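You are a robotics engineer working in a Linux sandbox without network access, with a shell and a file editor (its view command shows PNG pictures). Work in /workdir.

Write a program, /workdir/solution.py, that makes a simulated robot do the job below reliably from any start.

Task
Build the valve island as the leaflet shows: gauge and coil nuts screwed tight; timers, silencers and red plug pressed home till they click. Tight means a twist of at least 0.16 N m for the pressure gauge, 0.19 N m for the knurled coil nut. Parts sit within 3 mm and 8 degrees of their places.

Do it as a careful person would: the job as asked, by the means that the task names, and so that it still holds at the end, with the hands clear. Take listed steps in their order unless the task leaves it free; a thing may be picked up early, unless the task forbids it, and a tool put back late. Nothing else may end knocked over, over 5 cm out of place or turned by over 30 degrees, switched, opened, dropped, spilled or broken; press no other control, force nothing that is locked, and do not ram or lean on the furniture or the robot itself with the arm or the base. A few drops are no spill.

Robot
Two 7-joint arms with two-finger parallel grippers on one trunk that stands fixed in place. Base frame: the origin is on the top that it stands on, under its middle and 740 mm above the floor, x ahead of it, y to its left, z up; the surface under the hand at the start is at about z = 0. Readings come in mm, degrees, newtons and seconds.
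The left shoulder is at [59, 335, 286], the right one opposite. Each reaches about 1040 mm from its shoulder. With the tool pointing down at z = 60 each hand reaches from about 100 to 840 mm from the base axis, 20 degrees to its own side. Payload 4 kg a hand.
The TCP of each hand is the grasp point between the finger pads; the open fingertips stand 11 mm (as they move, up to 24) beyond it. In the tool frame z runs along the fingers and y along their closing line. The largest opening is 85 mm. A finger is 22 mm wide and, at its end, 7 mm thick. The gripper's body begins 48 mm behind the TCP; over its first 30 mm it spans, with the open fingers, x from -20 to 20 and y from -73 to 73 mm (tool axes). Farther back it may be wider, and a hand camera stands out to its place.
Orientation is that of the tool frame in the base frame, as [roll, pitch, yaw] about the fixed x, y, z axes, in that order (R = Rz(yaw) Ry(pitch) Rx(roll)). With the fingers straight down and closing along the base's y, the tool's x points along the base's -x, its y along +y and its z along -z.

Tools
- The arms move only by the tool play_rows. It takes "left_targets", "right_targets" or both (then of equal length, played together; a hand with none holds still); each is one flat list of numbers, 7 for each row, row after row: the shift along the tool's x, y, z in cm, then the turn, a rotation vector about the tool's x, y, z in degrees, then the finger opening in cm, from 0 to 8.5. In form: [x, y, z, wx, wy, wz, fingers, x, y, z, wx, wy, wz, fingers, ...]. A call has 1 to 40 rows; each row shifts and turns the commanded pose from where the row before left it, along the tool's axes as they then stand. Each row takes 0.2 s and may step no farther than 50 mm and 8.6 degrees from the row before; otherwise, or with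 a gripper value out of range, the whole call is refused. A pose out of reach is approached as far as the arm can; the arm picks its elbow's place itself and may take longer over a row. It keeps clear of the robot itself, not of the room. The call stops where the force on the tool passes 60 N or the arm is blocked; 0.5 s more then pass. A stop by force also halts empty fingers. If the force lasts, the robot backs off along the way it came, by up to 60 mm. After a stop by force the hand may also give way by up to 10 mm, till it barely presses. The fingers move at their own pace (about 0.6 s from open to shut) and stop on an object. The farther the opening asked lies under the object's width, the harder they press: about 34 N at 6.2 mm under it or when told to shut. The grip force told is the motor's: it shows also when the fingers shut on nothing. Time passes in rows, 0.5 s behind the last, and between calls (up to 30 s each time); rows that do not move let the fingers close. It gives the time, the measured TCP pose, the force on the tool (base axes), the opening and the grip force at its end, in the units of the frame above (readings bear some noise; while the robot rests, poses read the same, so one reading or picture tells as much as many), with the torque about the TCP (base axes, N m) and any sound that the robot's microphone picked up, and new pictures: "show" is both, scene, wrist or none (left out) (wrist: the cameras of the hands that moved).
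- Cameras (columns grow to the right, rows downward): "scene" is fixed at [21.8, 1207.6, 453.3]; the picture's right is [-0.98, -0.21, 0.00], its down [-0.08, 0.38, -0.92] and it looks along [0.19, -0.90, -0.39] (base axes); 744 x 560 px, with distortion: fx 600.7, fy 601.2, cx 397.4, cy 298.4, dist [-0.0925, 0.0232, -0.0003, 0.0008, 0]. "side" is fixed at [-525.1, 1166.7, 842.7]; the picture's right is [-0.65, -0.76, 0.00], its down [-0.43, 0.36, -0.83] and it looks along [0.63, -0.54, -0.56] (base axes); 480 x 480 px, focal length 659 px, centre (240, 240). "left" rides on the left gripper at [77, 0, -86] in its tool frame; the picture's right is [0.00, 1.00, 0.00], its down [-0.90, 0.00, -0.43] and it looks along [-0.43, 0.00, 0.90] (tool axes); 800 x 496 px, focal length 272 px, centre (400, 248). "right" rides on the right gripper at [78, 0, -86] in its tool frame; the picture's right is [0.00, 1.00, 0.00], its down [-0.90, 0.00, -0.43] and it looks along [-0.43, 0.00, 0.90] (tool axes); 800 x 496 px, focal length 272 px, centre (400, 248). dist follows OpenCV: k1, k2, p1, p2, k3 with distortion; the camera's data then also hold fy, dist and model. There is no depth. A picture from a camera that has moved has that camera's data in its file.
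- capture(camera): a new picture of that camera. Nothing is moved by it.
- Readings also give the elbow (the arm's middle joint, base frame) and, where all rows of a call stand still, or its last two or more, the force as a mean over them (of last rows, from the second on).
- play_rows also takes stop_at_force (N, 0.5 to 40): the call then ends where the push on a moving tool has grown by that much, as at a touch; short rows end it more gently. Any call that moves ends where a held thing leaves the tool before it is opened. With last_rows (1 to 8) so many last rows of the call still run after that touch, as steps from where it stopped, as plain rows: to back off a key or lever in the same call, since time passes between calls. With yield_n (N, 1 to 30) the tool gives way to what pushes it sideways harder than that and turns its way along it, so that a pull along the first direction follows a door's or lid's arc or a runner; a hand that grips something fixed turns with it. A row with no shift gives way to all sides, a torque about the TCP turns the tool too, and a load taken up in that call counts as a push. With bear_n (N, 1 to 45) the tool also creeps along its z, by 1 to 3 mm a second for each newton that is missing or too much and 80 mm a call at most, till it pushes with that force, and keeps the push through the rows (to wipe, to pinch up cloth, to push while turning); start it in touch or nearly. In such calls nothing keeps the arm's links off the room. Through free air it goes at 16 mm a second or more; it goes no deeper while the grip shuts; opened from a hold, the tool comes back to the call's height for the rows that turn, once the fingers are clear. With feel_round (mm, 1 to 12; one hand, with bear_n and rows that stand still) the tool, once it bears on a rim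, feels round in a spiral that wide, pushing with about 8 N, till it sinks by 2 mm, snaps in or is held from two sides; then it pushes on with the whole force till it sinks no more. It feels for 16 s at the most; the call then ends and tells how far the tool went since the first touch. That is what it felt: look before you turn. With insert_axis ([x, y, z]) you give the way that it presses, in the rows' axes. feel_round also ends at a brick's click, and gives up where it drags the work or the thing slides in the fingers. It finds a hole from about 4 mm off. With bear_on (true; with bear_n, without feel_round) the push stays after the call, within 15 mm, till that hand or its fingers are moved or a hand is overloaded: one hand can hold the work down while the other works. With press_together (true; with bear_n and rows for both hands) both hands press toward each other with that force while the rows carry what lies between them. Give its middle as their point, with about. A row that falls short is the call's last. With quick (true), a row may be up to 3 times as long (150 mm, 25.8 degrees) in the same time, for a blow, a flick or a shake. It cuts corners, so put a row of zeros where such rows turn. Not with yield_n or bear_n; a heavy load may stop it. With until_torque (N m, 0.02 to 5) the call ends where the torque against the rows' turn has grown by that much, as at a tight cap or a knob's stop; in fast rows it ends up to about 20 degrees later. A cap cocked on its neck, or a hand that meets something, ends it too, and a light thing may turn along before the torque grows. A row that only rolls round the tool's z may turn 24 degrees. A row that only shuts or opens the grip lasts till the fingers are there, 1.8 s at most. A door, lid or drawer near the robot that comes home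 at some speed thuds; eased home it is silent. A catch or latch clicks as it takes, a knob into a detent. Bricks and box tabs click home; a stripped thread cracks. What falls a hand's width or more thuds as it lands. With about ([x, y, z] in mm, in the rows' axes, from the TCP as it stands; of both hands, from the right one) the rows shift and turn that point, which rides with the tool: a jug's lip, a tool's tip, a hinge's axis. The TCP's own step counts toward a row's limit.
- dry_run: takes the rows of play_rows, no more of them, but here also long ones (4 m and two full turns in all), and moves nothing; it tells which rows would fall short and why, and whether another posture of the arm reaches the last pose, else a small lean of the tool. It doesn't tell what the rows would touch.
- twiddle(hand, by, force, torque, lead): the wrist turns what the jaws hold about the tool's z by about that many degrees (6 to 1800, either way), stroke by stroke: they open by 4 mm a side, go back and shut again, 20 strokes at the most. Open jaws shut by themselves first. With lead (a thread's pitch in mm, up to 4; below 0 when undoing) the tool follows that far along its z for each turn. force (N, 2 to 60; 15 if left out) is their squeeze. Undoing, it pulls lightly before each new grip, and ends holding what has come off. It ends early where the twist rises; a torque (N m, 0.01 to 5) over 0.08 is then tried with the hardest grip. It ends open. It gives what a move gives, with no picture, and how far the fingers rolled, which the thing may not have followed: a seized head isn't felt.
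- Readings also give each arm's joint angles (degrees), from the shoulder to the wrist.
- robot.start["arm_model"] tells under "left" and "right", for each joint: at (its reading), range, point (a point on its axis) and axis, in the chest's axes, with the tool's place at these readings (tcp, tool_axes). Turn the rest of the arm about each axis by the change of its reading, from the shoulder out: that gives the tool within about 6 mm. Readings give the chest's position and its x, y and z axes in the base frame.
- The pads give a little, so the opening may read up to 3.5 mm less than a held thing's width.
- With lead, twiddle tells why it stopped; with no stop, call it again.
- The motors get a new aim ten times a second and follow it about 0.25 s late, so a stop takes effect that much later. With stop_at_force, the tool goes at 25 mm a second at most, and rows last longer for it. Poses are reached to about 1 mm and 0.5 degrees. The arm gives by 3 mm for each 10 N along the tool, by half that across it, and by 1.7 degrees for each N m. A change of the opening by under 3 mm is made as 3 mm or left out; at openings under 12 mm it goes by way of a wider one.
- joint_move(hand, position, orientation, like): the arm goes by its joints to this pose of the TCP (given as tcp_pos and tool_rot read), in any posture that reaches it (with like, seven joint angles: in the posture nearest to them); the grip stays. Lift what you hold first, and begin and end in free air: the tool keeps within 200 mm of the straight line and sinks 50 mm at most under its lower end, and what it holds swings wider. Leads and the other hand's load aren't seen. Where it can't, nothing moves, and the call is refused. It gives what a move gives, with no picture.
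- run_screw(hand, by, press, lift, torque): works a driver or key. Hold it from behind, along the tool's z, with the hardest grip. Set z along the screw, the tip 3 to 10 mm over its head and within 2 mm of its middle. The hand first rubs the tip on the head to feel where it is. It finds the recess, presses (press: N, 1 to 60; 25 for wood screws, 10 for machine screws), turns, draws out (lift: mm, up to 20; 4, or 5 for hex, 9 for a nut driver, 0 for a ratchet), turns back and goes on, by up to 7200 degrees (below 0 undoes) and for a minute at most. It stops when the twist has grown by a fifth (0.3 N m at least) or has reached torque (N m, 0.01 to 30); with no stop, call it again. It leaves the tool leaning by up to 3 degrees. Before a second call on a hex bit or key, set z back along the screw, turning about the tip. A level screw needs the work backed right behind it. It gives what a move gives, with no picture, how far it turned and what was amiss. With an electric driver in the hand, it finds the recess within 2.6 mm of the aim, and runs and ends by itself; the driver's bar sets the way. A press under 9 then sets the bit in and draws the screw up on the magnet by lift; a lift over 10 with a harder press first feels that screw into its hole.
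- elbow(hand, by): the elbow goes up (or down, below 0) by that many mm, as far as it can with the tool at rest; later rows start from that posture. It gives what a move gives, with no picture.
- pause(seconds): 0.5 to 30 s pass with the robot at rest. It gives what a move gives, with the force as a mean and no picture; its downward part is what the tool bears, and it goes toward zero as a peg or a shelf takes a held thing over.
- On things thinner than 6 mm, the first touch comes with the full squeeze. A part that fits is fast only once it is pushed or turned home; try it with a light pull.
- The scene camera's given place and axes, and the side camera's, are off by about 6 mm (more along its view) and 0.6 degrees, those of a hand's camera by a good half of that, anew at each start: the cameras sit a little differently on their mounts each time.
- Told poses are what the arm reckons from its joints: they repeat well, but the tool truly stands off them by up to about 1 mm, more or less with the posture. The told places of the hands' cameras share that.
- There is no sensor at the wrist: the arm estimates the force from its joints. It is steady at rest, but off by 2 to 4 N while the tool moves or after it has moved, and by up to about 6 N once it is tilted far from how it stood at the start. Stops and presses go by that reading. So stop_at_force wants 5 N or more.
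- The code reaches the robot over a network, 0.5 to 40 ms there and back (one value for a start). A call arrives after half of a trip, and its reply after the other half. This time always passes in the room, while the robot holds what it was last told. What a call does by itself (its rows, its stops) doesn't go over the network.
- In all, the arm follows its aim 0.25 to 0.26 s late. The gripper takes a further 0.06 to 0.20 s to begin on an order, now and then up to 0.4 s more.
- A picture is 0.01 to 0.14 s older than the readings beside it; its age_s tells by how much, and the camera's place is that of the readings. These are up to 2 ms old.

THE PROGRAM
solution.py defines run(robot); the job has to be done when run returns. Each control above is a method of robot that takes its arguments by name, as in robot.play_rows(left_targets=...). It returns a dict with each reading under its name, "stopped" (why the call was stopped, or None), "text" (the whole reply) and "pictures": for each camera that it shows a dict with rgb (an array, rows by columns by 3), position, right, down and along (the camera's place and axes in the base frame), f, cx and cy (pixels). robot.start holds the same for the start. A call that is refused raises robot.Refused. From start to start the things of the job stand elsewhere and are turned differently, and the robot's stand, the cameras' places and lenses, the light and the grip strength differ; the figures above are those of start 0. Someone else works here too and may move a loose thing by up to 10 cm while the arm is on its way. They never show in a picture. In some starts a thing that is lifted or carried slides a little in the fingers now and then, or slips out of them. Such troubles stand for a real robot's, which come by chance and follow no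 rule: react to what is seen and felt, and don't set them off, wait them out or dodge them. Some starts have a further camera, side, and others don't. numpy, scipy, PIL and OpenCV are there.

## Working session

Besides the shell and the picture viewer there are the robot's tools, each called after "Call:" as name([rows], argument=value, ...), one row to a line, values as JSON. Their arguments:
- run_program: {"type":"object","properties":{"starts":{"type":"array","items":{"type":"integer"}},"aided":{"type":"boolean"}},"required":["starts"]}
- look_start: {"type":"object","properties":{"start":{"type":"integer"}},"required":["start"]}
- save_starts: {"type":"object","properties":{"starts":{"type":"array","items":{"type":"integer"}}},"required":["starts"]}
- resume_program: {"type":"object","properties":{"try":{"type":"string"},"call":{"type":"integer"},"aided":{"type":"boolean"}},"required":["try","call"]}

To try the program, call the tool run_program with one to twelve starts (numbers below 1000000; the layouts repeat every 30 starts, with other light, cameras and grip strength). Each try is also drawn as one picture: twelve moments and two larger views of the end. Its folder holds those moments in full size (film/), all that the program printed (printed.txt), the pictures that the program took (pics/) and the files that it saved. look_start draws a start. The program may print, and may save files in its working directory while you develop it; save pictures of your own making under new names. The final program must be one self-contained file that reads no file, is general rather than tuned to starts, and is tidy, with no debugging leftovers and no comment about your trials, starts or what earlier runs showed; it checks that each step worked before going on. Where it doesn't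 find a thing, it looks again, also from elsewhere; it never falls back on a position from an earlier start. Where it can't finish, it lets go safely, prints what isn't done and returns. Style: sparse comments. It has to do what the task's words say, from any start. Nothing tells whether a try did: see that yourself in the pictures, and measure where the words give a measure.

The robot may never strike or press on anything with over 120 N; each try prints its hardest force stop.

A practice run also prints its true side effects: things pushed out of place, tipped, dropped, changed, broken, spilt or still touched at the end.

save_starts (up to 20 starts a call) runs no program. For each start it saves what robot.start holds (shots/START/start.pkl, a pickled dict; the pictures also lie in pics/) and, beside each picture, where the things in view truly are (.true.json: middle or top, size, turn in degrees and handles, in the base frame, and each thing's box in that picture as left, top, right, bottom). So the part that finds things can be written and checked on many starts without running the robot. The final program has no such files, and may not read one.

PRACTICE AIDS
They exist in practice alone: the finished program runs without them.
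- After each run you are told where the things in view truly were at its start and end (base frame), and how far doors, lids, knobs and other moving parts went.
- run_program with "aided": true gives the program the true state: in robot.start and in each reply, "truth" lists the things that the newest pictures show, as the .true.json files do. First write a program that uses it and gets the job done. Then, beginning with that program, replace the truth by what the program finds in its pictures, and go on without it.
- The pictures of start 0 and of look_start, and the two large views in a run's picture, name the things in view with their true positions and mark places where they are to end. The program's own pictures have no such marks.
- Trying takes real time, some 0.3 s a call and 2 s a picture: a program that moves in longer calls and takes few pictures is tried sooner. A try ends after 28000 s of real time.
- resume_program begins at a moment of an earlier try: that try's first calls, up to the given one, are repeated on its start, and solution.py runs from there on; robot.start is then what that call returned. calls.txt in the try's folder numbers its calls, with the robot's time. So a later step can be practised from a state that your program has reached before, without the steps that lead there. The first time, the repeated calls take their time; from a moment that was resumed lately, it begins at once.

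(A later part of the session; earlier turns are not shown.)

View /workdir/runs/018_start1/film.png

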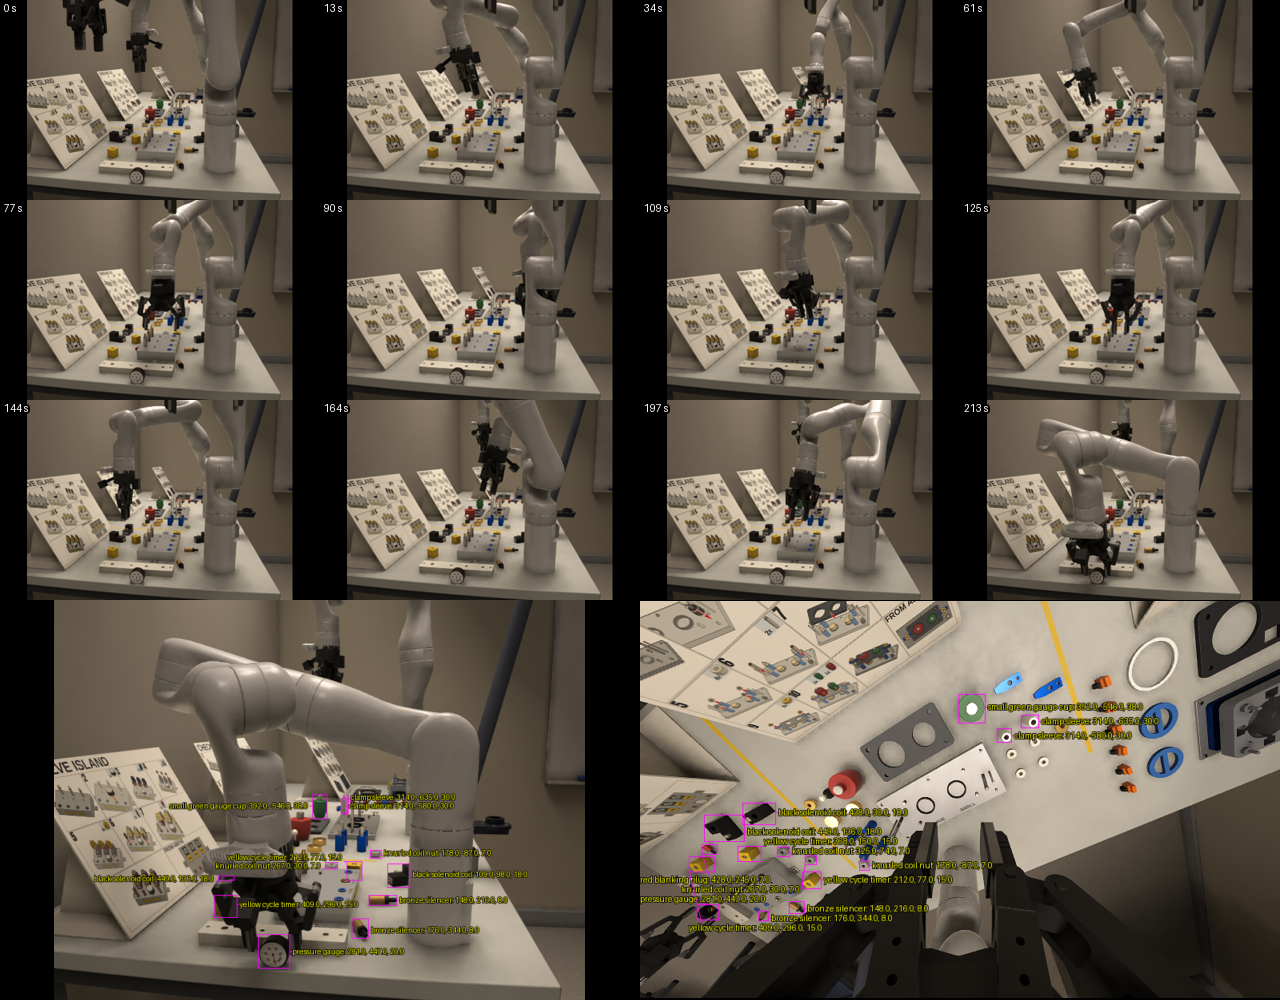

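```bash
cd /workdir && sed -n '478,530p' runs/018_start12/log.txt | grep -v '^     ' | cut -c1-230; echo; sed -n '680,706p' runs/018_start28/log.txt | grep -v '^     ' | cut -c1-230
```

```text
view 25 <[256.9, 521.0, 119.1] z[-0.19, -0.19, -0.97] x[0.68, 0.69, -0.26]> [0.09,0.07,-0.05] [-0.3,-0.79,0.02]
   truth in hand [0.2,0.1,0.35] -171.00 0
in hand [0.34,-0.0,-0.38] [-0.06,0.57,0.02] 16.06 [-7.03,0.03,6.99] [0.01,-5.46,-0.0] 10.49 
local base [-0.04,-0.37,-0.31] 0.52
   . 147 t311 l n1 [257.1,520.8,119.4] e [-0.2,0.2,0.6] 0.2 F [0.3,0.1,0.9] Tz 0.01 w 24.80 q [-20,26,32,120,-14,54,16]
   . 148 t312 l n3 [257.5,520.0,112.6] e [0.1,0.1,1.1] 0.3 F [0.3,-0.4,1.0] Tz -0.02 w 24.80 q [-20,27,33,121,-16,53,18]
   . 149 t313 l n2 [257.6,520.1,108.5] e [0.4,0.0,0.9] 0.2 F [0.6,-0.3,1.0] Tz -0.05 w 24.80 q [-20,28,32,121,-16,52,18]
   . 150 t315 l n6 [257.5,520.5,104.7] e [0.7,0.4,3.3] 0.3 F [0.5,-0.3,1.9] Tz 0.05 w 24.80 q [-20,28,32,121,-16,52,18] STOP the force on the tool changed by as 
enter [0.23,0.43,-1.44]
   . 151 t319 l n16 [253.7,507.7,104.4] e [-0.5,-0.3,0.1] 0.6 F [3.4,1.7,-3.1] Tz -0.10 w 24.80 q [-14,15,14,142,31,22,73]
let go at 7.51 False
   . 152 t320 l n1 [253.7,507.7,104.4] e [-0.5,-0.3,0.1] 0.6 F [1.7,0.4,1.0] Tz -0.11 w 34.40 q [-14,15,14,142,31,22,73]
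   . 153 t324 l n14 [244.3,517.4,98.4] e [-1.1,0.5,0.3] 0.7 F [1.2,0.7,0.7] Tz -0.11 w 34.40 q [-23,21,51,144,-59,38,-42]
   . 154 t328 l n11 [254.1,508.5,97.8] e [-0.0,0.1,0.5] 0.3 F [3.3,-4.4,-1.1] Tz 0.12 w 24.40 q [-18,17,9,142,33,22,70]
stroke 240.00 False 1840.00 [0.17, 0.24, 0.12] 43.60
   . 155 t332 l n14 [245.1,516.8,100.0] e [-0.3,-0.1,1.9] 0.2 F [0.9,-0.1,0.5] Tz 0.02 w 35.20 q [-25,20,48,143,-57,36,-44]
   . 156 t336 l n11 [253.8,509.2,99.2] e [-0.3,0.8,1.9] 0.6 F [-2.3,3.3,0.5] Tz 0.09 w 24.40 q [-21,16,6,142,35,23,69]
stroke 240.00 False 1600.00 [0.32, 0.1, 0.09] 43.90
   . 157 t340 l n14 [244.9,517.2,100.1] e [-0.5,0.3,2.0] 0.6 F [1.2,0.0,0.6] Tz -0.05 w 35.20 q [-28,19,45,143,-56,35,-45]
   . 158 t343 l n11 [253.8,508.9,99.6] e [-0.3,0.5,2.3] 0.4 F [-2.1,4.4,0.4] Tz -0.06 w 24.40 q [-22,16,4,142,36,23,67]
stroke 240.00 False 1360.00 [0.25, 0.09, -0.06] 43.60
   . 159 t348 l n14 [244.6,517.0,100.4] e [-0.8,0.1,2.3] 0.8 F [1.6,0.6,0.8] Tz 0.06 w 35.20 q [-29,18,42,143,-55,34,-47]
   . 160 t351 l n11 [253.8,509.1,99.8] e [-0.3,0.7,2.5] 0.4 F [-3.1,4.8,-0.9] Tz -0.04 w 24.00 q [-24,16,2,142,38,24,66]
stroke 240.00 False 1120.00 [0.33, 0.0, -0.04] 43.60
   . 161 t355 l n14 [245.4,517.0,101.2] e [0.0,0.1,3.1] 0.8 F [1.1,0.1,1.7] Tz -0.09 w 35.20 q [-31,18,40,143,-54,34,-48]
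   . 162 t358 l n11 [253.9,509.0,100.3] e [-0.2,0.6,3.0] 0.5 F [-2.2,1.6,0.4] Tz -0.08 w 24.00 q [-26,16,0,142,39,24,65]
stroke 240.00 False 880.00 [0.21, -0.05, -0.08] 43.20
   . 163 t361 l n14 [245.5,517.2,102.2] e [0.1,0.3,4.1] 0.8 F [1.0,-0.3,0.3] Tz -0.04 w 35.20 q [-33,18,38,143,-53,33,-49]
   . 164 t364 l n11 [253.6,509.1,100.5] e [-0.5,0.7,3.2] 0.1 F [-3.5,3.0,1.2] Tz -0.11 w 24.00 q [-27,16,-2,141,39,25,64]
stroke 240.00 False 640.00 [0.28, -0.08, -0.11] 43.40
   . 165 t368 l n14 [245.3,516.1,101.8] e [-0.1,-0.8,3.7] 1.0 F [1.0,-0.6,0.5] Tz -0.05 w 35.20 q [-36,17,34,143,-52,32,-51]
   . 166 t372 l n11 [253.7,509.6,101.2] e [-0.4,1.2,3.9] 0.2 F [-3.2,6.5,0.8] Tz 0.03 w 24.00 q [-28,16,-3,141,40,25,63]
stroke 240.00 False 400.00 [0.24, -0.02, 0.03] 43.60
   . 167 t376 l n14 [245.9,516.5,102.4] e [0.5,-0.4,4.3] 1.0 F [0.6,0.2,0.1] Tz 0.00 w 35.20 q [-36,17,33,143,-52,32,-52]
   . 168 t379 l n11 [253.8,509.8,101.9] e [-0.3,1.4,4.6] 0.3 F [-2.3,5.7,-1.1] Tz -0.09 w 24.00 q [-29,16,-4,141,40,26,62]
stroke 240.00 False 160.00 [0.39, 0.24, -0.09] 43.80
   . 169 t383 l n14 [246.2,516.4,103.1] e [0.8,-0.5,5.0] 1.0 F [1.6,-0.7,-0.5] Tz 0.04 w 35.20 q [-37,16,32,143,-51,31,-53]
   . 170 t386 l n11 [263.0,513.4,107.1] e [8.9,5.0,9.8] 47.0 F [-0.2,-1.3,0.1] Tz -0.13 w 0.00 q [-29,21,-1,129,20,40,39] STOP the held thing left the tool; the co
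stroke 192.00 True -32.00 [0.16, 0.06, -0.13] 33.60
   . 171 t387 l n1 [262.9,513.4,107.0] e [-0.1,0.0,-0.1] 0.1 F [0.1,-0.6,-0.4] Tz -0.08 w 34.80 q [-29,21,-1,129,20,40,39]
trouble 
!! Trying again: the coil nut didn't stay on its seat.
   . 172 t388 l n2 [262.8,513.4,162.4] e [-0.2,0.0,0.3] 0.1 F [0.2,-1.2,-0.6] Tz -0.25 w 34.80 q [-30,13,-2,125,16,51,44]
== checkpoint 172 fitted 4 cpu 26
   . 173 t391 l n4 [234.9,514.6,150.8] e [-0.8,-1.0,0.1] 0.5 F [1.0,-0.7,-0.4] Tz -0.10 w 34.80 q [-43,8,4,133,-1,40,47]
view 26 <[234.9, 514.6, 150.8] z[-0.0, -0.0, -1.0] x[1.0, 0.01, -0.0]> [0.17,0.04,-0.06] [-0.46,-1.05,-0.25]
   . 175 t394 l n12 [264.0,500.1,152.1] e [-1.0,-0.5,-0.5] 0.1 F [0.1,-0.6,0.4] Tz 0.00 w 34.80 q [-33,6,-9,138,27,33,91]

stroke 240.00 False 1345.00 [-0.26, -0.12, 0.0] 36.70
   . 261 t656 r n14 [257.1,272.9,99.9] e [-1.7,-0.2,1.4] 0.8 F [-0.1,0.1,0.0] Tz -0.04 w 35.20 q [53,71,-54,39,36,90,112]
   . 262 t656 r n1 [259.0,273.1,98.8] e [-1.4,-0.3,1.8] 0.7 F [-0.6,0.2,0.5] Tz -0.09 w 35.20 q [53,72,-54,38,36,90,113]
   . 263 t661 r n11 [247.0,275.9,98.0] e [1.1,-1.8,1.8] 0.7 F [3.6,-1.8,-2.0] Tz 0.02 w 24.00 q [95,69,58,44,-38,88,-104]
stroke 240.00 False 1105.00 [-0.15, -0.31, 0.02] 36.40
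   . 264 t667 r n14 [258.5,272.7,100.8] e [-0.3,-0.4,2.3] 0.8 F [-0.1,0.0,0.3] Tz -0.12 w 35.20 q [53,71,-54,39,36,90,112]
   . 265 t673 r n11 [247.4,275.1,99.2] e [0.4,-1.3,1.5] 0.6 F [3.6,-1.0,0.2] Tz 0.10 w 24.00 q [95,68,56,45,-36,88,-105]
stroke 240.00 False 865.00 [-0.08, -0.12, 0.1] 36.80
   . 266 t679 r n14 [257.3,272.6,100.5] e [-1.5,-0.5,2.0] 1.0 F [0.1,0.3,-0.5] Tz 0.09 w 35.20 q [52,72,-59,39,40,91,111]
   . 267 t680 r n1 [258.9,273.7,98.3] e [-1.3,0.0,1.9] 0.8 F [-0.2,-0.3,0.1] Tz -0.09 w 35.20 q [52,73,-58,39,40,91,111]
   . 268 t685 r n11 [246.7,275.9,97.4] e [0.9,-1.5,1.8] 0.5 F [5.2,-3.7,-0.3] Tz 0.00 w 24.00 q [97,71,64,44,-44,90,-103]
stroke 240.00 False 625.00 [0.28, -0.12, 0.0] 36.90
   . 269 t691 r n14 [257.3,272.6,99.9] e [-1.5,-0.5,1.4] 1.0 F [0.1,-0.2,-0.1] Tz -0.04 w 35.20 q [52,72,-59,39,40,91,111]
   . 270 t692 r n1 [258.8,274.0,98.7] e [-1.4,0.3,1.7] 0.9 F [0.8,-1.2,0.1] Tz -0.03 w 35.20 q [52,73,-58,38,40,91,112]
   . 271 t697 r n11 [246.5,276.1,97.8] e [0.7,-1.3,1.6] 0.7 F [3.0,-4.2,-1.1] Tz 0.00 w 24.00 q [97,71,64,45,-44,90,-102]
stroke 240.00 False 385.00 [-0.13, -0.19, 0.0] 36.60
   . 272 t703 r n14 [258.2,273.3,100.5] e [-0.6,0.2,2.0] 1.1 F [-1.0,0.0,0.0] Tz -0.07 w 35.20 q [52,73,-59,38,40,91,112]
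   . 273 t708 r n11 [247.7,274.9,99.6] e [0.7,-1.5,1.9] 0.6 F [4.3,-3.5,-0.6] Tz 0.02 w 24.00 q [97,71,64,45,-43,90,-102]
stroke 240.00 False 145.00 [-0.2, -0.14, 0.02] 36.80
   . 274 t714 r n14 [257.3,273.1,101.4] e [-1.5,-0.0,2.9] 1.0 F [0.1,-1.1,-2.1] Tz -0.04 w 35.20 q [52,72,-59,39,41,91,111]
   . 275 t720 r n11 [243.4,279.7,107.0] e [-3.6,3.3,9.3] 1.0 F [-1.6,0.1,-0.1] Tz -0.04 w 0.00 q [97,70,64,44,-43,90,-103] STOP the held thing left the tool; the co
stroke 240.00 True -95.00 [-0.07, -0.22, -0.04] 27.30
   . 276 t721 r n1 [244.3,279.0,106.7] e [0.9,-0.7,-0.3] 0.0 F [-1.9,0.0,-0.7] Tz 0.04 w 34.80 q [97,70,64,44,-43,90,-102]
trouble 
!! Trying again: the coil nut didn't stay on its seat.
   . 277 t722 r n2 [243.4,278.8,162.0] e [0.0,-0.9,0.0] 0.0 F [-1.7,1.3,-2.3] Tz -0.09 w 34.80 q [95,66,64,39,-41,96,-104]
== checkpoint 277 fitted 6 cpu 37
```

```bash
cd /workdir && sed -n '795,830p;885,910p' runs/018_start4/log.txt | grep -v '^     ' | cut -c1-230; grep -n -E "calibrated|^found" runs/018_start4/log.txt | cut -c1-200
```

```text
   truth in hand [0.02,-0.43,-0.7] -62.00 2
in hand [0.4,0.46,-0.14] [-0.24,0.58,0.24] 11.11 [1.54,0.4,-0.59] [-0.14,8.72,0.16] 11.09 
local base [0.61,0.08,-0.24] 0.36
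   . 295 t752 r n1 [176.8,124.6,91.2] e [0.7,-0.5,-0.5] 0.5 F [0.1,1.0,-0.7] Tz 0.04 w 15.70 q [23,47,-38,125,-90,17,-19]
   . 296 t753 r n2 [177.4,125.7,85.4] e [1.0,-0.2,-0.5] 0.6 F [-2.1,-0.1,-1.0] Tz -0.15 w 15.70 q [23,48,-37,125,-92,17,-16]
   . 297 t754 r n2 [176.9,124.7,82.1] e [0.8,-0.9,-0.4] 0.5 F [-0.6,1.2,0.4] Tz 0.02 w 15.70 q [23,48,-37,125,-95,17,-14]
   . 298 t755 r n9 [177.4,125.7,78.1] e [1.2,-0.5,6.3] 0.5 F [-0.4,0.3,-1.5] Tz -0.04 w 15.70 q [24,49,-36,125,-96,17,-12] STOP the force on the tool changed by as 
enter [0.38,0.35,-1.35]
   . 299 t773 r n3 [177.1,124.6,69.3] e [-0.3,-1.1,-8.8] 0.6 F [0.5,2.0,6.9] Tz 0.09 w 15.70 q [20,53,-42,125,-105,12,0] the right tool went since the first touch: [-0.1, -0.8, -0.5]
enter [-0.05,-0.26,-9.93]
   . 300 t775 r n9 [177.1,124.4,67.6] e [0.0,-0.2,11.6] 1.0 F [3.0,-3.3,27.4] Tz 0.15 w 15.70 q [20,53,-40,125,-105,15,2] heard: snap
   . 301 t776 r n1 [177.1,124.5,67.7] e [0.0,0.1,0.1] 0.3 F [0.6,5.2,0.4] Tz 0.15 w 15.70 q [20,53,-41,125,-104,14,1]
let go at 0.76 True
   . 302 t777 r n1 [177.3,122.9,66.1] e [0.2,-1.5,-1.5] 0.5 F [0.9,3.0,-0.8] Tz 0.22 w 20.60 q [20,53,-40,125,-105,14,1]
   . 303 t778 r n2 [176.8,123.9,121.4] e [-0.3,-0.5,-1.2] 0.6 F [-0.3,2.7,-1.0] Tz 0.03 w 20.60 q [18,44,-44,125,-78,15,-32]
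== checkpoint 303 fitted 11 cpu 37
pick right silencer [226.06,430.8,7.8] cost 100.62 <[226.1, 435.0, 26.6] z[0.0, 0.34, -0.94] x[0.01, 0.94, 0.34]> [76.0,68.0,45.0,6.0,47.0,-17.0] 49 5
   . 304 t784 r n25 [226.3,435.5,78.9] e [0.2,0.5,-2.7] 0.4 F [-1.1,-0.9,-0.1] Tz -0.13 w 53.90 q [71,66,-15,42,12,54,9]
view 36 <[226.3, 435.5, 78.9] z[0.0, 0.34, -0.94] x[0.0, 0.94, 0.34]> [0.07,-0.15,0.02] [0.96,-0.93,0.22]
confirm silencer [-0.48,-0.35,0.02] 0.54 0.28
trouble 
!! Trying again: the silencer isn't where it was seen.
   . 306 t786 r n2 [225.6,434.8,132.6] e [-0.5,-0.2,-4.0] 0.5 F [-0.4,-0.7,-1.6] Tz 0.05 w 53.90 q [72,63,-16,38,11,61,10]
== checkpoint 306 fitted 11 cpu 38
   . 307 t788 r n4 [231.1,336.1,117.4] e [0.1,-0.6,-2.9] 0.5 F [0.0,0.8,-0.8] Tz 0.06 w 53.90 q [56,56,-29,62,11,53,43]
   . 324 t810 r n4 [377.5,27.2,31.3] e [-0.9,0.4,-0.5] 0.2 F [-1.2,-0.2,3.9] Tz -0.01 w 50.00 q [26,49,-30,97,26,42,82]
   . 325 t812 r n5 [377.4,27.3,25.4] e [-0.8,0.7,1.0] 0.1 F [-1.0,-0.5,4.2] Tz 0.00 w 50.00 q [26,49,-30,98,27,42,82]
   . 326 t813 r n1 [377.4,27.0,24.1] e [-0.8,0.4,-0.3] 0.1 F [-0.8,-0.1,2.8] Tz 0.01 w 54.90 q [26,49,-30,98,27,42,82]
   . 327 t814 r n2 [377.1,26.6,79.2] e [-1.1,-0.0,-0.2] 0.2 F [-0.4,-1.3,0.9] Tz -0.01 w 54.90 q [24,44,-33,96,24,48,84]
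== checkpoint 327 fitted 11 cpu 41
pick left silencer [383.29,24.11,7.8] cost 48.00 <[372.6, 5.5, 27.6] z[0.35, 0.61, -0.71] x[0.36, 0.61, 0.71]> [-68.0,60.0,83.0,35.0,73.0,-150.0] 15.40 10
   . 328 t820 r n24 [353.0,-501.7,396.9] e [-1.4,-1.8,-3.1] 0.3 F [-2.0,0.3,0.8] Tz -0.03 w 54.90 q [-22,3,9,86,-1,90,1]
   . 329 t823 l n13 [232.3,229.0,219.1] e [-0.9,0.3,-0.4] 0.5 F [1.5,0.9,0.3] Tz -0.26 w 85.00 q [21,0,6,127,-11,65,-38]
view 42 <[232.3, 229.0, 219.1] z[-0.23, -0.12, -0.97] x[0.84, 0.48, -0.26]> [-0.02,-0.13,0.07] [-0.65,-0.67,-0.36]
   . 331 t826 l n12 [221.6,191.6,219.5] e [-1.5,-0.1,-0.0] 0.2 F [1.8,0.2,1.1] Tz 0.02 w 85.00 q [35,5,-11,121,5,68,12]
view 43 <[221.6, 191.6, 219.5] z[-0.13, 0.22, -0.97] x[0.48, -0.84, -0.26]> [-0.06,-0.05,-0.0] [-0.79,-0.06,-0.36]
   . 333 t829 l n12 [184.4,201.9,219.3] e [-1.8,0.1,-0.2] 0.4 F [1.3,0.2,0.1] Tz 0.08 w 85.00 q [51,-11,-16,136,14,58,76]
view 44 <[184.4, 201.9, 219.3] z[0.22, 0.12, -0.97] x[-0.84, -0.48, -0.25]> [-0.02,0.03,0.13] [-0.22,0.16,-0.13]
   . 335 t837 l n35 [219.0,195.7,219.7] e [-1.9,-0.3,-0.5] 0.2 F [1.0,0.3,0.6] Tz -0.11 w 85.00 q [-2,-8,-36,130,-6,57,-150]
view 45 <[219.0, 195.7, 219.7] z[-0.0, 0.0, -1.0] x[-0.5, 0.87, 0.0]> [0.07,-0.05,0.05] [-0.1,-0.29,-0.17]
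   . 337 t838 l n3 [227.2,180.5,132.0] e [-2.5,-0.2,0.1] 0.4 F [1.8,-0.6,1.0] Tz 0.23 w 85.00 q [6,10,-40,138,12,35,-174]
view 46 <[227.2, 180.5, 132.0] z[-0.0, 0.0, -1.0] x[-0.5, 0.87, 0.0]> [0.07,-0.05,0.06] [0.07,-0.65,-0.01]
   . 339 t841 l n12 [196.3,208.3,139.3] e [-2.4,-0.4,0.4] 0.3 F [1.4,0.0,0.7] Tz 0.01 w 85.00 q [-36,20,-69,139,8,41,-70]
view 47 <[196.3, 208.3, 139.3] z[-0.22, -0.13, -0.97] x[0.84, 0.48, -0.26]> [0.0,-0.08,0.05] [-0.49,-0.73,-0.28]
   . 341 t846 l n20 [214.2,226.1,138.2] e [-1.8,-0.3,-0.7] 0.6 F [1.4,-0.4,1.4] Tz 0.03 w 85.00 q [-7,39,-92,141,50,69,-1]
view 48 <[214.2, 226.1, 138.2] z[0.13, 0.22, -0.97] x[-0.49, -0.83, -0.26]> [-0.04,0.01,0.06] [-0.22,0.21,-0.3]
calibrated <[210.1, 215.7, 0.5] z[0.0, 0.0, 1.0] x[1.0, -0.01, -0.0]> -0.47 [6.45,-3.18,0.25] [-0.87,-0.95,-0.51] 0.30 [180.28,172.67,153.34]
trouble 
!! Trying again: the pictures of the manifold don't agree.
== checkpoint 342 fitted 11 cpu 42
pick left silencer [383.29,24.11,7.8] cost 33.37 <[372.6, 5.5, 27.6] z[0.35, 0.61, -0.71] x[0.36, 0.61, 0.71]> [-68.0,60.0,83.0,35.0,73.0,-150.0] 15.40 10
23:calibrated <[209.7, 215.2, 0.3] z[0.0, 0.0, 1.0] x[1.0, -0.01, -0.0]> -0.45 [0.39,-1.55,-1.13] [-0.14,-0.28,0.43] 0.51 [141.04,139.28,125.66]
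89:found pressure gauge [217.62,346.9,18.29] <[217.7, 346.8, 0.0] z[-0.01, 0.01, 1.0] x[1.0, 0.0, 0.01]> 0.42
133:found coil [356.62,198.82,18.27] <[359.9, 214.3, 0.1] z[-0.0, 0.01, 1.0] x[0.21, 0.98, -0.01]> 0.46
134:found coil [101.39,-19.61,18.17] <[86.6, -13.5, 0.2] z[0.0, 0.01, 1.0] x[-0.92, 0.39, -0.0]> 0.44
135:found coil [111.73,64.64,18.37] <[108.9, 80.2, 0.2] z[0.01, 0.01, 1.0] x[-0.17, 0.99, -0.01]> 0.37
177:found coil nut [296.8,138.72,7.02] <[296.8, 138.7, 0.0] z[0.0, 0.0, 1.0] x[1.0, 0.0, -0.0]> 0.62
178:found coil nut [289.24,290.53,7.0] <[289.2, 290.5, 0.0] z[0.0, 0.0, 1.0] x[1.0, -0.0, -0.0]> 0.49
179:found coil nut [348.67,-20.08,7.05] <[348.6, -20.0, 0.1] z[0.0, -0.01, 1.0] x[1.0, -0.0, -0.0]> 0.41
223:found timer [269.37,9.55,15.42] <[269.5, 9.3, 0.3] z[-0.01, 0.01, 1.0] x[-0.85, 0.52, -0.01]> 0.47
224:found timer [201.0,40.1,15.22] <[201.0, 40.0, 0.1] z[-0.0, 0.01, 1.0] x[-0.08, 1.0, -0.01]> 0.42
225:found timer [97.96,228.63,15.24] <[97.9, 228.7, 0.1] z[0.0, -0.01, 1.0] x[-0.42, 0.91, 0.01]> 0.39
262:found silencer [415.82,411.86,7.77] <[400.5, 392.9, 7.9] z[0.63, 0.78, -0.01] x[0.0, 0.01, 1.0]> 0.50
263:found silencer [226.06,430.8,7.8] <[250.4, 430.7, 7.8] z[-1.0, 0.01, -0.0] x[-0.0, 0.0, 1.0]> 0.33
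270:found red plug [349.06,118.68,6.56] <[363.8, 124.4, 6.6] z[-0.93, -0.36, -0.0] x[-0.0, -0.0, 1.0]> 0.57
859:found silencer [224.69,430.81,7.79] <[249.0, 430.5, 7.9] z[-1.0, 0.01, -0.0] x[-0.0, 0.0, 1.0]> 0.31
906:calibrated <[210.1, 215.7, 0.5] z[0.0, 0.0, 1.0] x[1.0, -0.01, -0.0]> -0.47 [6.45,-3.18,0.25] [-0.87,-0.95,-0.51] 0.30 [180.28,172.67,153.34]
925:calibrated <[210.2, 215.4, 0.5] z[0.0, 0.0, 1.0] x[1.0, -0.01, -0.0]> -0.46 [5.59,-4.95,0.51] [-1.26,-0.75,-0.39] 0.31 [173.78,166.86,148.37]
944:calibrated <[210.1, 215.8, 0.5] z[0.0, 0.0, 1.0] x[1.0, -0.01, -0.0]> -0.45 [6.95,-3.59,0.38] [-0.97,-1.05,-0.56] 0.30 [186.81,179.24,159.37]
```

```bash
cd /workdir && sed -n '325,352p;452,470p;500,516p' runs/018_start8/log.txt | grep -v '^     ' | cut -c1-230; echo; sed -n '372,392p' runs/018_start6/log.txt | grep -v '^     ' | cut -c1-230; echo;  sed -n '497,518p' runs/018_start17/log.txt | grep -v '^     ' | cut -c1-230
```

```text
pick right coil [442.93,264.48,18.21] cost 10.86 <[432.9, 265.4, 32.7] z[0.01, -0.0, -1.0] x[-1.0, 0.09, -0.01]> [58.0,71.0,34.0,-0.0,75.0,-117.0] 30 10
   . 71 t157 r n5 [432.3,265.3,86.5] e [-0.6,-0.1,-1.2] 0.2 F [-0.1,1.4,-1.9] Tz -0.06 w 40.50 q [49,74,-48,28,46,87,105]
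view 15 <[432.3, 265.3, 86.5] z[0.0, -0.0, -1.0] x[-1.0, 0.09, -0.0]> [0.02,0.01,-0.05] [-0.23,-0.24,0.26]
confirm coil [-0.52,1.26,-0.29] 0.15 0.58
pick right coil [442.41,265.73,18.17] cost 10.81 <[428.6, 267.0, 32.2] z[0.26, -0.03, -0.96] x[-0.96, 0.09, -0.26]> [65.0,66.0,48.0,-16.0,62.0,-103.0] 30 10
   . 73 t158 r n2 [428.8,266.8,87.8] e [0.2,-0.2,0.6] 0.4 F [0.4,-0.9,-1.5] Tz 0.02 w 40.50 q [52,68,-43,45,55,77,90]
view 16 <[428.8, 266.8, 87.8] z[0.26, -0.02, -0.97] x[-0.96, 0.09, -0.26]> [-0.07,0.04,-0.0] [-0.33,-0.15,0.09]
confirm coil [0.34,-0.38,-0.41] 0.29 0.57
   . 75 t159 r n1 [428.8,267.0,73.5] e [-0.2,0.4,-0.6] 0.2 F [-1.8,0.8,-1.6] Tz -0.05 w 40.50 q [52,69,-42,45,56,76,90]
   . 76 t161 r n6 [429.8,266.2,46.5] e [0.5,-0.1,-0.1] 0.2 F [-1.5,0.2,-2.5] Tz 0.02 w 40.50 q [51,70,-41,47,56,73,88]
   . 77 t161 r n2 [428.6,266.4,37.9] e [0.1,-0.3,0.7] 0.2 F [-0.7,0.2,-0.6] Tz 0.02 w 40.50 q [52,71,-41,47,56,73,88]
   . 78 t162 r n2 [428.6,266.3,31.5] e [-0.3,-0.7,0.1] 0.2 F [-0.4,-0.8,0.6] Tz -0.18 w 40.50 q [52,71,-41,47,56,72,88]
   . 79 t163 r n1 [429.2,267.0,31.7] e [0.3,0.0,0.3] 0.2 F [-1.2,-0.8,0.2] Tz -0.04 w 29.90 q [52,72,-41,47,56,72,88]
put True <[302.5, 220.5, 32.0] z[0.0, 0.0, 1.0] x[1.0, -0.01, -0.0]> cost 10.05 <[300.2, 220.6, 63.6] z[-0.26, 0.0, -0.97] x[0.97, -0.01, -0.26]> [60.0,58.0,59.0,14.0,71.0,55.0]
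   . 80 t166 r n28 [397.5,250.3,115.5] e [97.3,29.7,-5.4] 128.0 F [1.5,0.4,1.2] Tz 0.05 w 0.00 q [51,64,-40,45,43,80,47] STOP the held thing left the tool; the co
trouble 
!! Trying again: the coil slipped out of the fingers.
   . 81 t167 r n2 [396.7,250.6,171.0] e [-0.8,0.3,0.5] 0.1 F [2.3,-0.6,-2.3] Tz -0.13 w 0.00 q [52,61,-40,40,42,87,50]
   . 116 t230 r n5 [380.0,82.5,30.0] e [0.4,0.8,0.9] 0.0 F [-0.3,-0.3,1.5] Tz -0.03 w 64.90 q [60,48,3,89,11,45,-110]
   . 117 t231 r n1 [380.5,81.9,28.7] e [0.9,0.2,-0.4] 0.2 F [-1.0,0.0,-1.2] Tz -0.03 w 70.00 q [59,49,3,88,11,46,-110]
   . 118 t232 r n2 [379.9,81.6,84.0] e [0.3,-0.1,-0.1] 0.1 F [-0.6,-1.1,-1.9] Tz -0.12 w 70.00 q [59,43,3,87,10,52,-109]
== checkpoint 118 fitted 3 cpu 29
pick right coil [384.5,75.1,15.0] cost 62.56 <[401.1, 78.3, 23.5] z[-0.35, 0.61, -0.71] x[-0.35, 0.61, 0.71]> [26.0,56.0,95.0,62.0,53.0,-144.0] 62 10
   . 119 t239 r n29 [401.9,78.7,78.5] e [0.8,0.4,-0.0] 0.3 F [-1.4,0.9,-3.0] Tz -0.32 w 73.30 q [-9,75,-70,94,31,41,67]
view 24 <[401.9, 78.7, 78.5] z[-0.35, 0.62, -0.7] x[-0.35, 0.61, 0.71]> [-0.05,0.03,0.01] [-0.01,-0.12,0.06]
confirm coil [-0.46,-0.57,-0.24] 0.53 0.51
   . 121 t240 r n1 [401.8,78.2,64.8] e [1.1,0.4,-1.0] 0.3 F [-1.0,2.3,-4.9] Tz -0.02 w 73.30 q [-8,76,-68,94,32,40,67]
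   . 122 t242 r n6 [401.4,77.7,46.7] e [1.9,0.3,8.0] 0.3 F [-1.5,1.9,-4.2] Tz -0.11 w 73.30 q [-8,77,-67,94,32,39,68] STOP the force on the tool changed by as 
trouble 
!! Trying again: the coil can't be reached: the fingers met something.
   . 123 t243 r n2 [400.9,77.3,102.1] e [-0.5,-0.4,0.4] 0.2 F [-0.9,0.2,-4.7] Tz -0.28 w 73.30 q [-9,72,-71,94,29,43,66]
== checkpoint 123 fitted 3 cpu 30
found coil [384.32,75.0,15.16] <[389.3, 98.6, 15.1] z[0.49, -0.87, -0.0] x[0.87, 0.49, -0.01]> 0.51
pick right coil [384.32,75.0,15.16] cost 62.83 <[401.0, 78.1, 23.6] z[-0.35, 0.61, -0.71] x[0.35, -0.62, -0.71]> [26.0,56.0,95.0,62.0,53.0,37.0] 62 10
   . 130 t258 r n21 [401.5,77.8,79.3] e [0.5,-0.3,0.7] 0.3 F [-0.3,2.0,-2.8] Tz -0.07 w 73.30 q [6,56,-33,94,-28,41,-65]
view 28 <[401.5, 77.8, 79.3] z[-0.35, 0.61, -0.71] x[0.35, -0.61, -0.71]> [-0.06,-0.01,0.0] [2.01,-0.05,-1.06]
confirm coil [0.04,0.46,-0.31] 0.29 0.56
   . 132 t259 r n1 [401.4,78.8,65.8] e [0.4,0.2,0.2] 0.2 F [-0.8,1.1,-1.7] Tz -0.06 w 73.30 q [6,57,-33,94,-28,40,-64]
   . 133 t261 r n6 [401.8,78.8,47.3] e [1.2,0.3,10.0] 0.2 F [0.2,1.6,-1.8] Tz -0.05 w 73.30 q [6,60,-32,94,-28,39,-62] STOP the force on the tool changed by as 
trouble 
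!! Trying again: the coil can't be reached: the fingers met something.
   . 134 t262 r n2 [400.1,78.7,101.8] e [-1.7,-0.1,-0.5] 0.1 F [-1.3,2.0,-4.7] Tz -0.16 w 73.30 q [6,53,-33,94,-29,43,-66]

enter [0.7,-0.25,-45.51]
let go at -0.21 False
   . 87 t220 r n1 [247.7,270.5,64.8] e [0.0,-0.1,1.0] 0.1 F [2.8,1.5,1.9] Tz -0.06 w 36.30 q [62,59,-25,60,24,65,-86]
   . 88 t221 r n2 [247.3,270.6,120.0] e [-0.4,0.0,1.2] 0.2 F [-0.8,0.3,0.1] Tz 0.02 w 36.30 q [62,55,-26,58,22,71,-84]
== checkpoint 88 fitted 3 cpu 28
pick right coil [84.02,243.88,18.16] cost 61.68 <[66.8, 243.8, 24.4] z[0.18, 0.47, -0.86] x[-0.31, -0.81, -0.5]> [97.0,46.0,110.0,-102.0,14.0,-53.0] 62 10
   . 89 t230 r n35 [66.1,244.0,80.3] e [-0.7,0.2,0.9] 0.4 F [1.6,-0.2,-0.2] Tz -0.13 w 72.50 q [62,55,-56,108,97,54,77]
view 18 <[66.1, 244.0, 80.3] z[0.19, 0.47, -0.86] x[-0.31, -0.8, -0.51]> [-0.01,-0.02,0.0] [0.09,0.4,0.32]
confirm coil [0.36,0.13,-0.9] 0.20 0.49
   . 91 t230 r n1 [67.2,243.4,67.0] e [0.0,-0.5,0.6] 0.2 F [-0.4,-0.4,0.3] Tz 0.05 w 72.50 q [62,56,-55,108,99,53,76]
   . 92 t232 r n6 [67.0,244.4,38.9] e [-0.2,0.1,1.1] 0.2 F [1.4,0.7,3.8] Tz 0.01 w 72.50 q [63,59,-54,108,104,53,72]
   . 93 t233 r n2 [66.8,244.5,38.7] e [-0.6,0.7,10.5] 0.3 F [0.5,0.5,4.1] Tz -0.04 w 72.50 q [64,59,-53,108,104,53,72] STOP the force on the tool changed by as 
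trouble 
!! Trying again: the coil can't be reached: the fingers met something.
   . 94 t234 r n2 [67.3,243.4,94.0] e [0.5,-1.1,0.3] 0.3 F [-0.9,-1.5,-1.1] Tz -0.15 w 72.50 q [62,53,-57,108,95,53,80]
== checkpoint 94 fitted 3 cpu 29

found coil [311.32,305.88,18.08] <[308.8, 321.7, 0.1] z[-0.0, 0.0, 1.0] x[-0.16, 0.99, -0.0]> 0.48
pick right coil [245.34,14.41,18.23] cost 7.62 <[237.1, 8.6, 32.7] z[0.01, 0.0, -1.0] x[0.81, 0.58, 0.01]> [63.0,36.0,119.0,-1.0,25.0,28.0] 30 10
   . 99 t262 r n10 [238.9,8.8,87.7] e [1.8,0.2,-0.0] 0.6 F [0.1,0.6,0.3] Tz -0.11 w 40.00 q [29,39,-48,115,41,44,-66]
view 29 <[238.9, 8.8, 87.7] z[-0.0, 0.0, -1.0] x[0.81, 0.59, 0.0]> [0.0,-0.0,0.08] [-0.71,-1.96,-0.05]
confirm coil [0.8,0.66,-0.3] 0.32 0.53
   . 101 t262 r n1 [239.5,9.7,74.4] e [1.6,0.5,-0.4] 0.5 F [-0.1,-0.1,1.0] Tz -0.24 w 40.00 q [31,40,-46,116,43,42,-67]
   . 102 t264 r n6 [238.2,9.5,46.6] e [1.9,0.9,-0.6] 0.5 F [0.9,1.2,0.8] Tz -0.04 w 40.00 q [34,42,-42,117,47,38,-70]
   . 103 t265 r n2 [237.4,8.2,37.4] e [1.4,-0.1,-1.0] 0.6 F [0.3,2.1,0.3] Tz -0.03 w 40.00 q [34,43,-40,118,48,37,-71]
   . 104 t266 r n1 [237.9,10.1,33.9] e [1.4,0.9,0.1] 0.5 F [0.8,2.1,-0.5] Tz 0.04 w 40.00 q [34,44,-41,118,49,37,-72]
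   . 105 t267 r n1 [237.9,10.1,33.8] e [1.4,0.9,0.0] 0.5 F [0.8,2.1,-0.5] Tz 0.04 w 30.00 q [34,44,-41,117,49,37,-72]
put True <[251.7, 158.5, 32.2] z[-0.0, 0.0, 1.0] x[1.0, -0.0, 0.0]> cost 6.00 <[245.2, 158.5, 65.8] z[0.0, -0.0, -1.0] x[-1.0, 0.0, -0.0]> [69.0,44.0,89.0,-0.0,47.0,-111.0]
   . 106 t268 r n24 [241.5,23.8,111.1] e [-3.7,-134.7,-12.0] 130.4 F [-0.3,1.7,1.0] Tz -0.03 w 0.00 q [27,39,-54,111,41,51,-53] STOP the held thing left the tool; the co
trouble 
!! Trying again: the coil slipped out of the fingers.
   . 107 t269 r n2 [241.7,23.5,166.1] e [0.2,-0.3,0.0] 0.1 F [-0.6,0.8,0.4] Tz -0.12 w 0.00 q [24,34,-58,107,34,58,-47]
```

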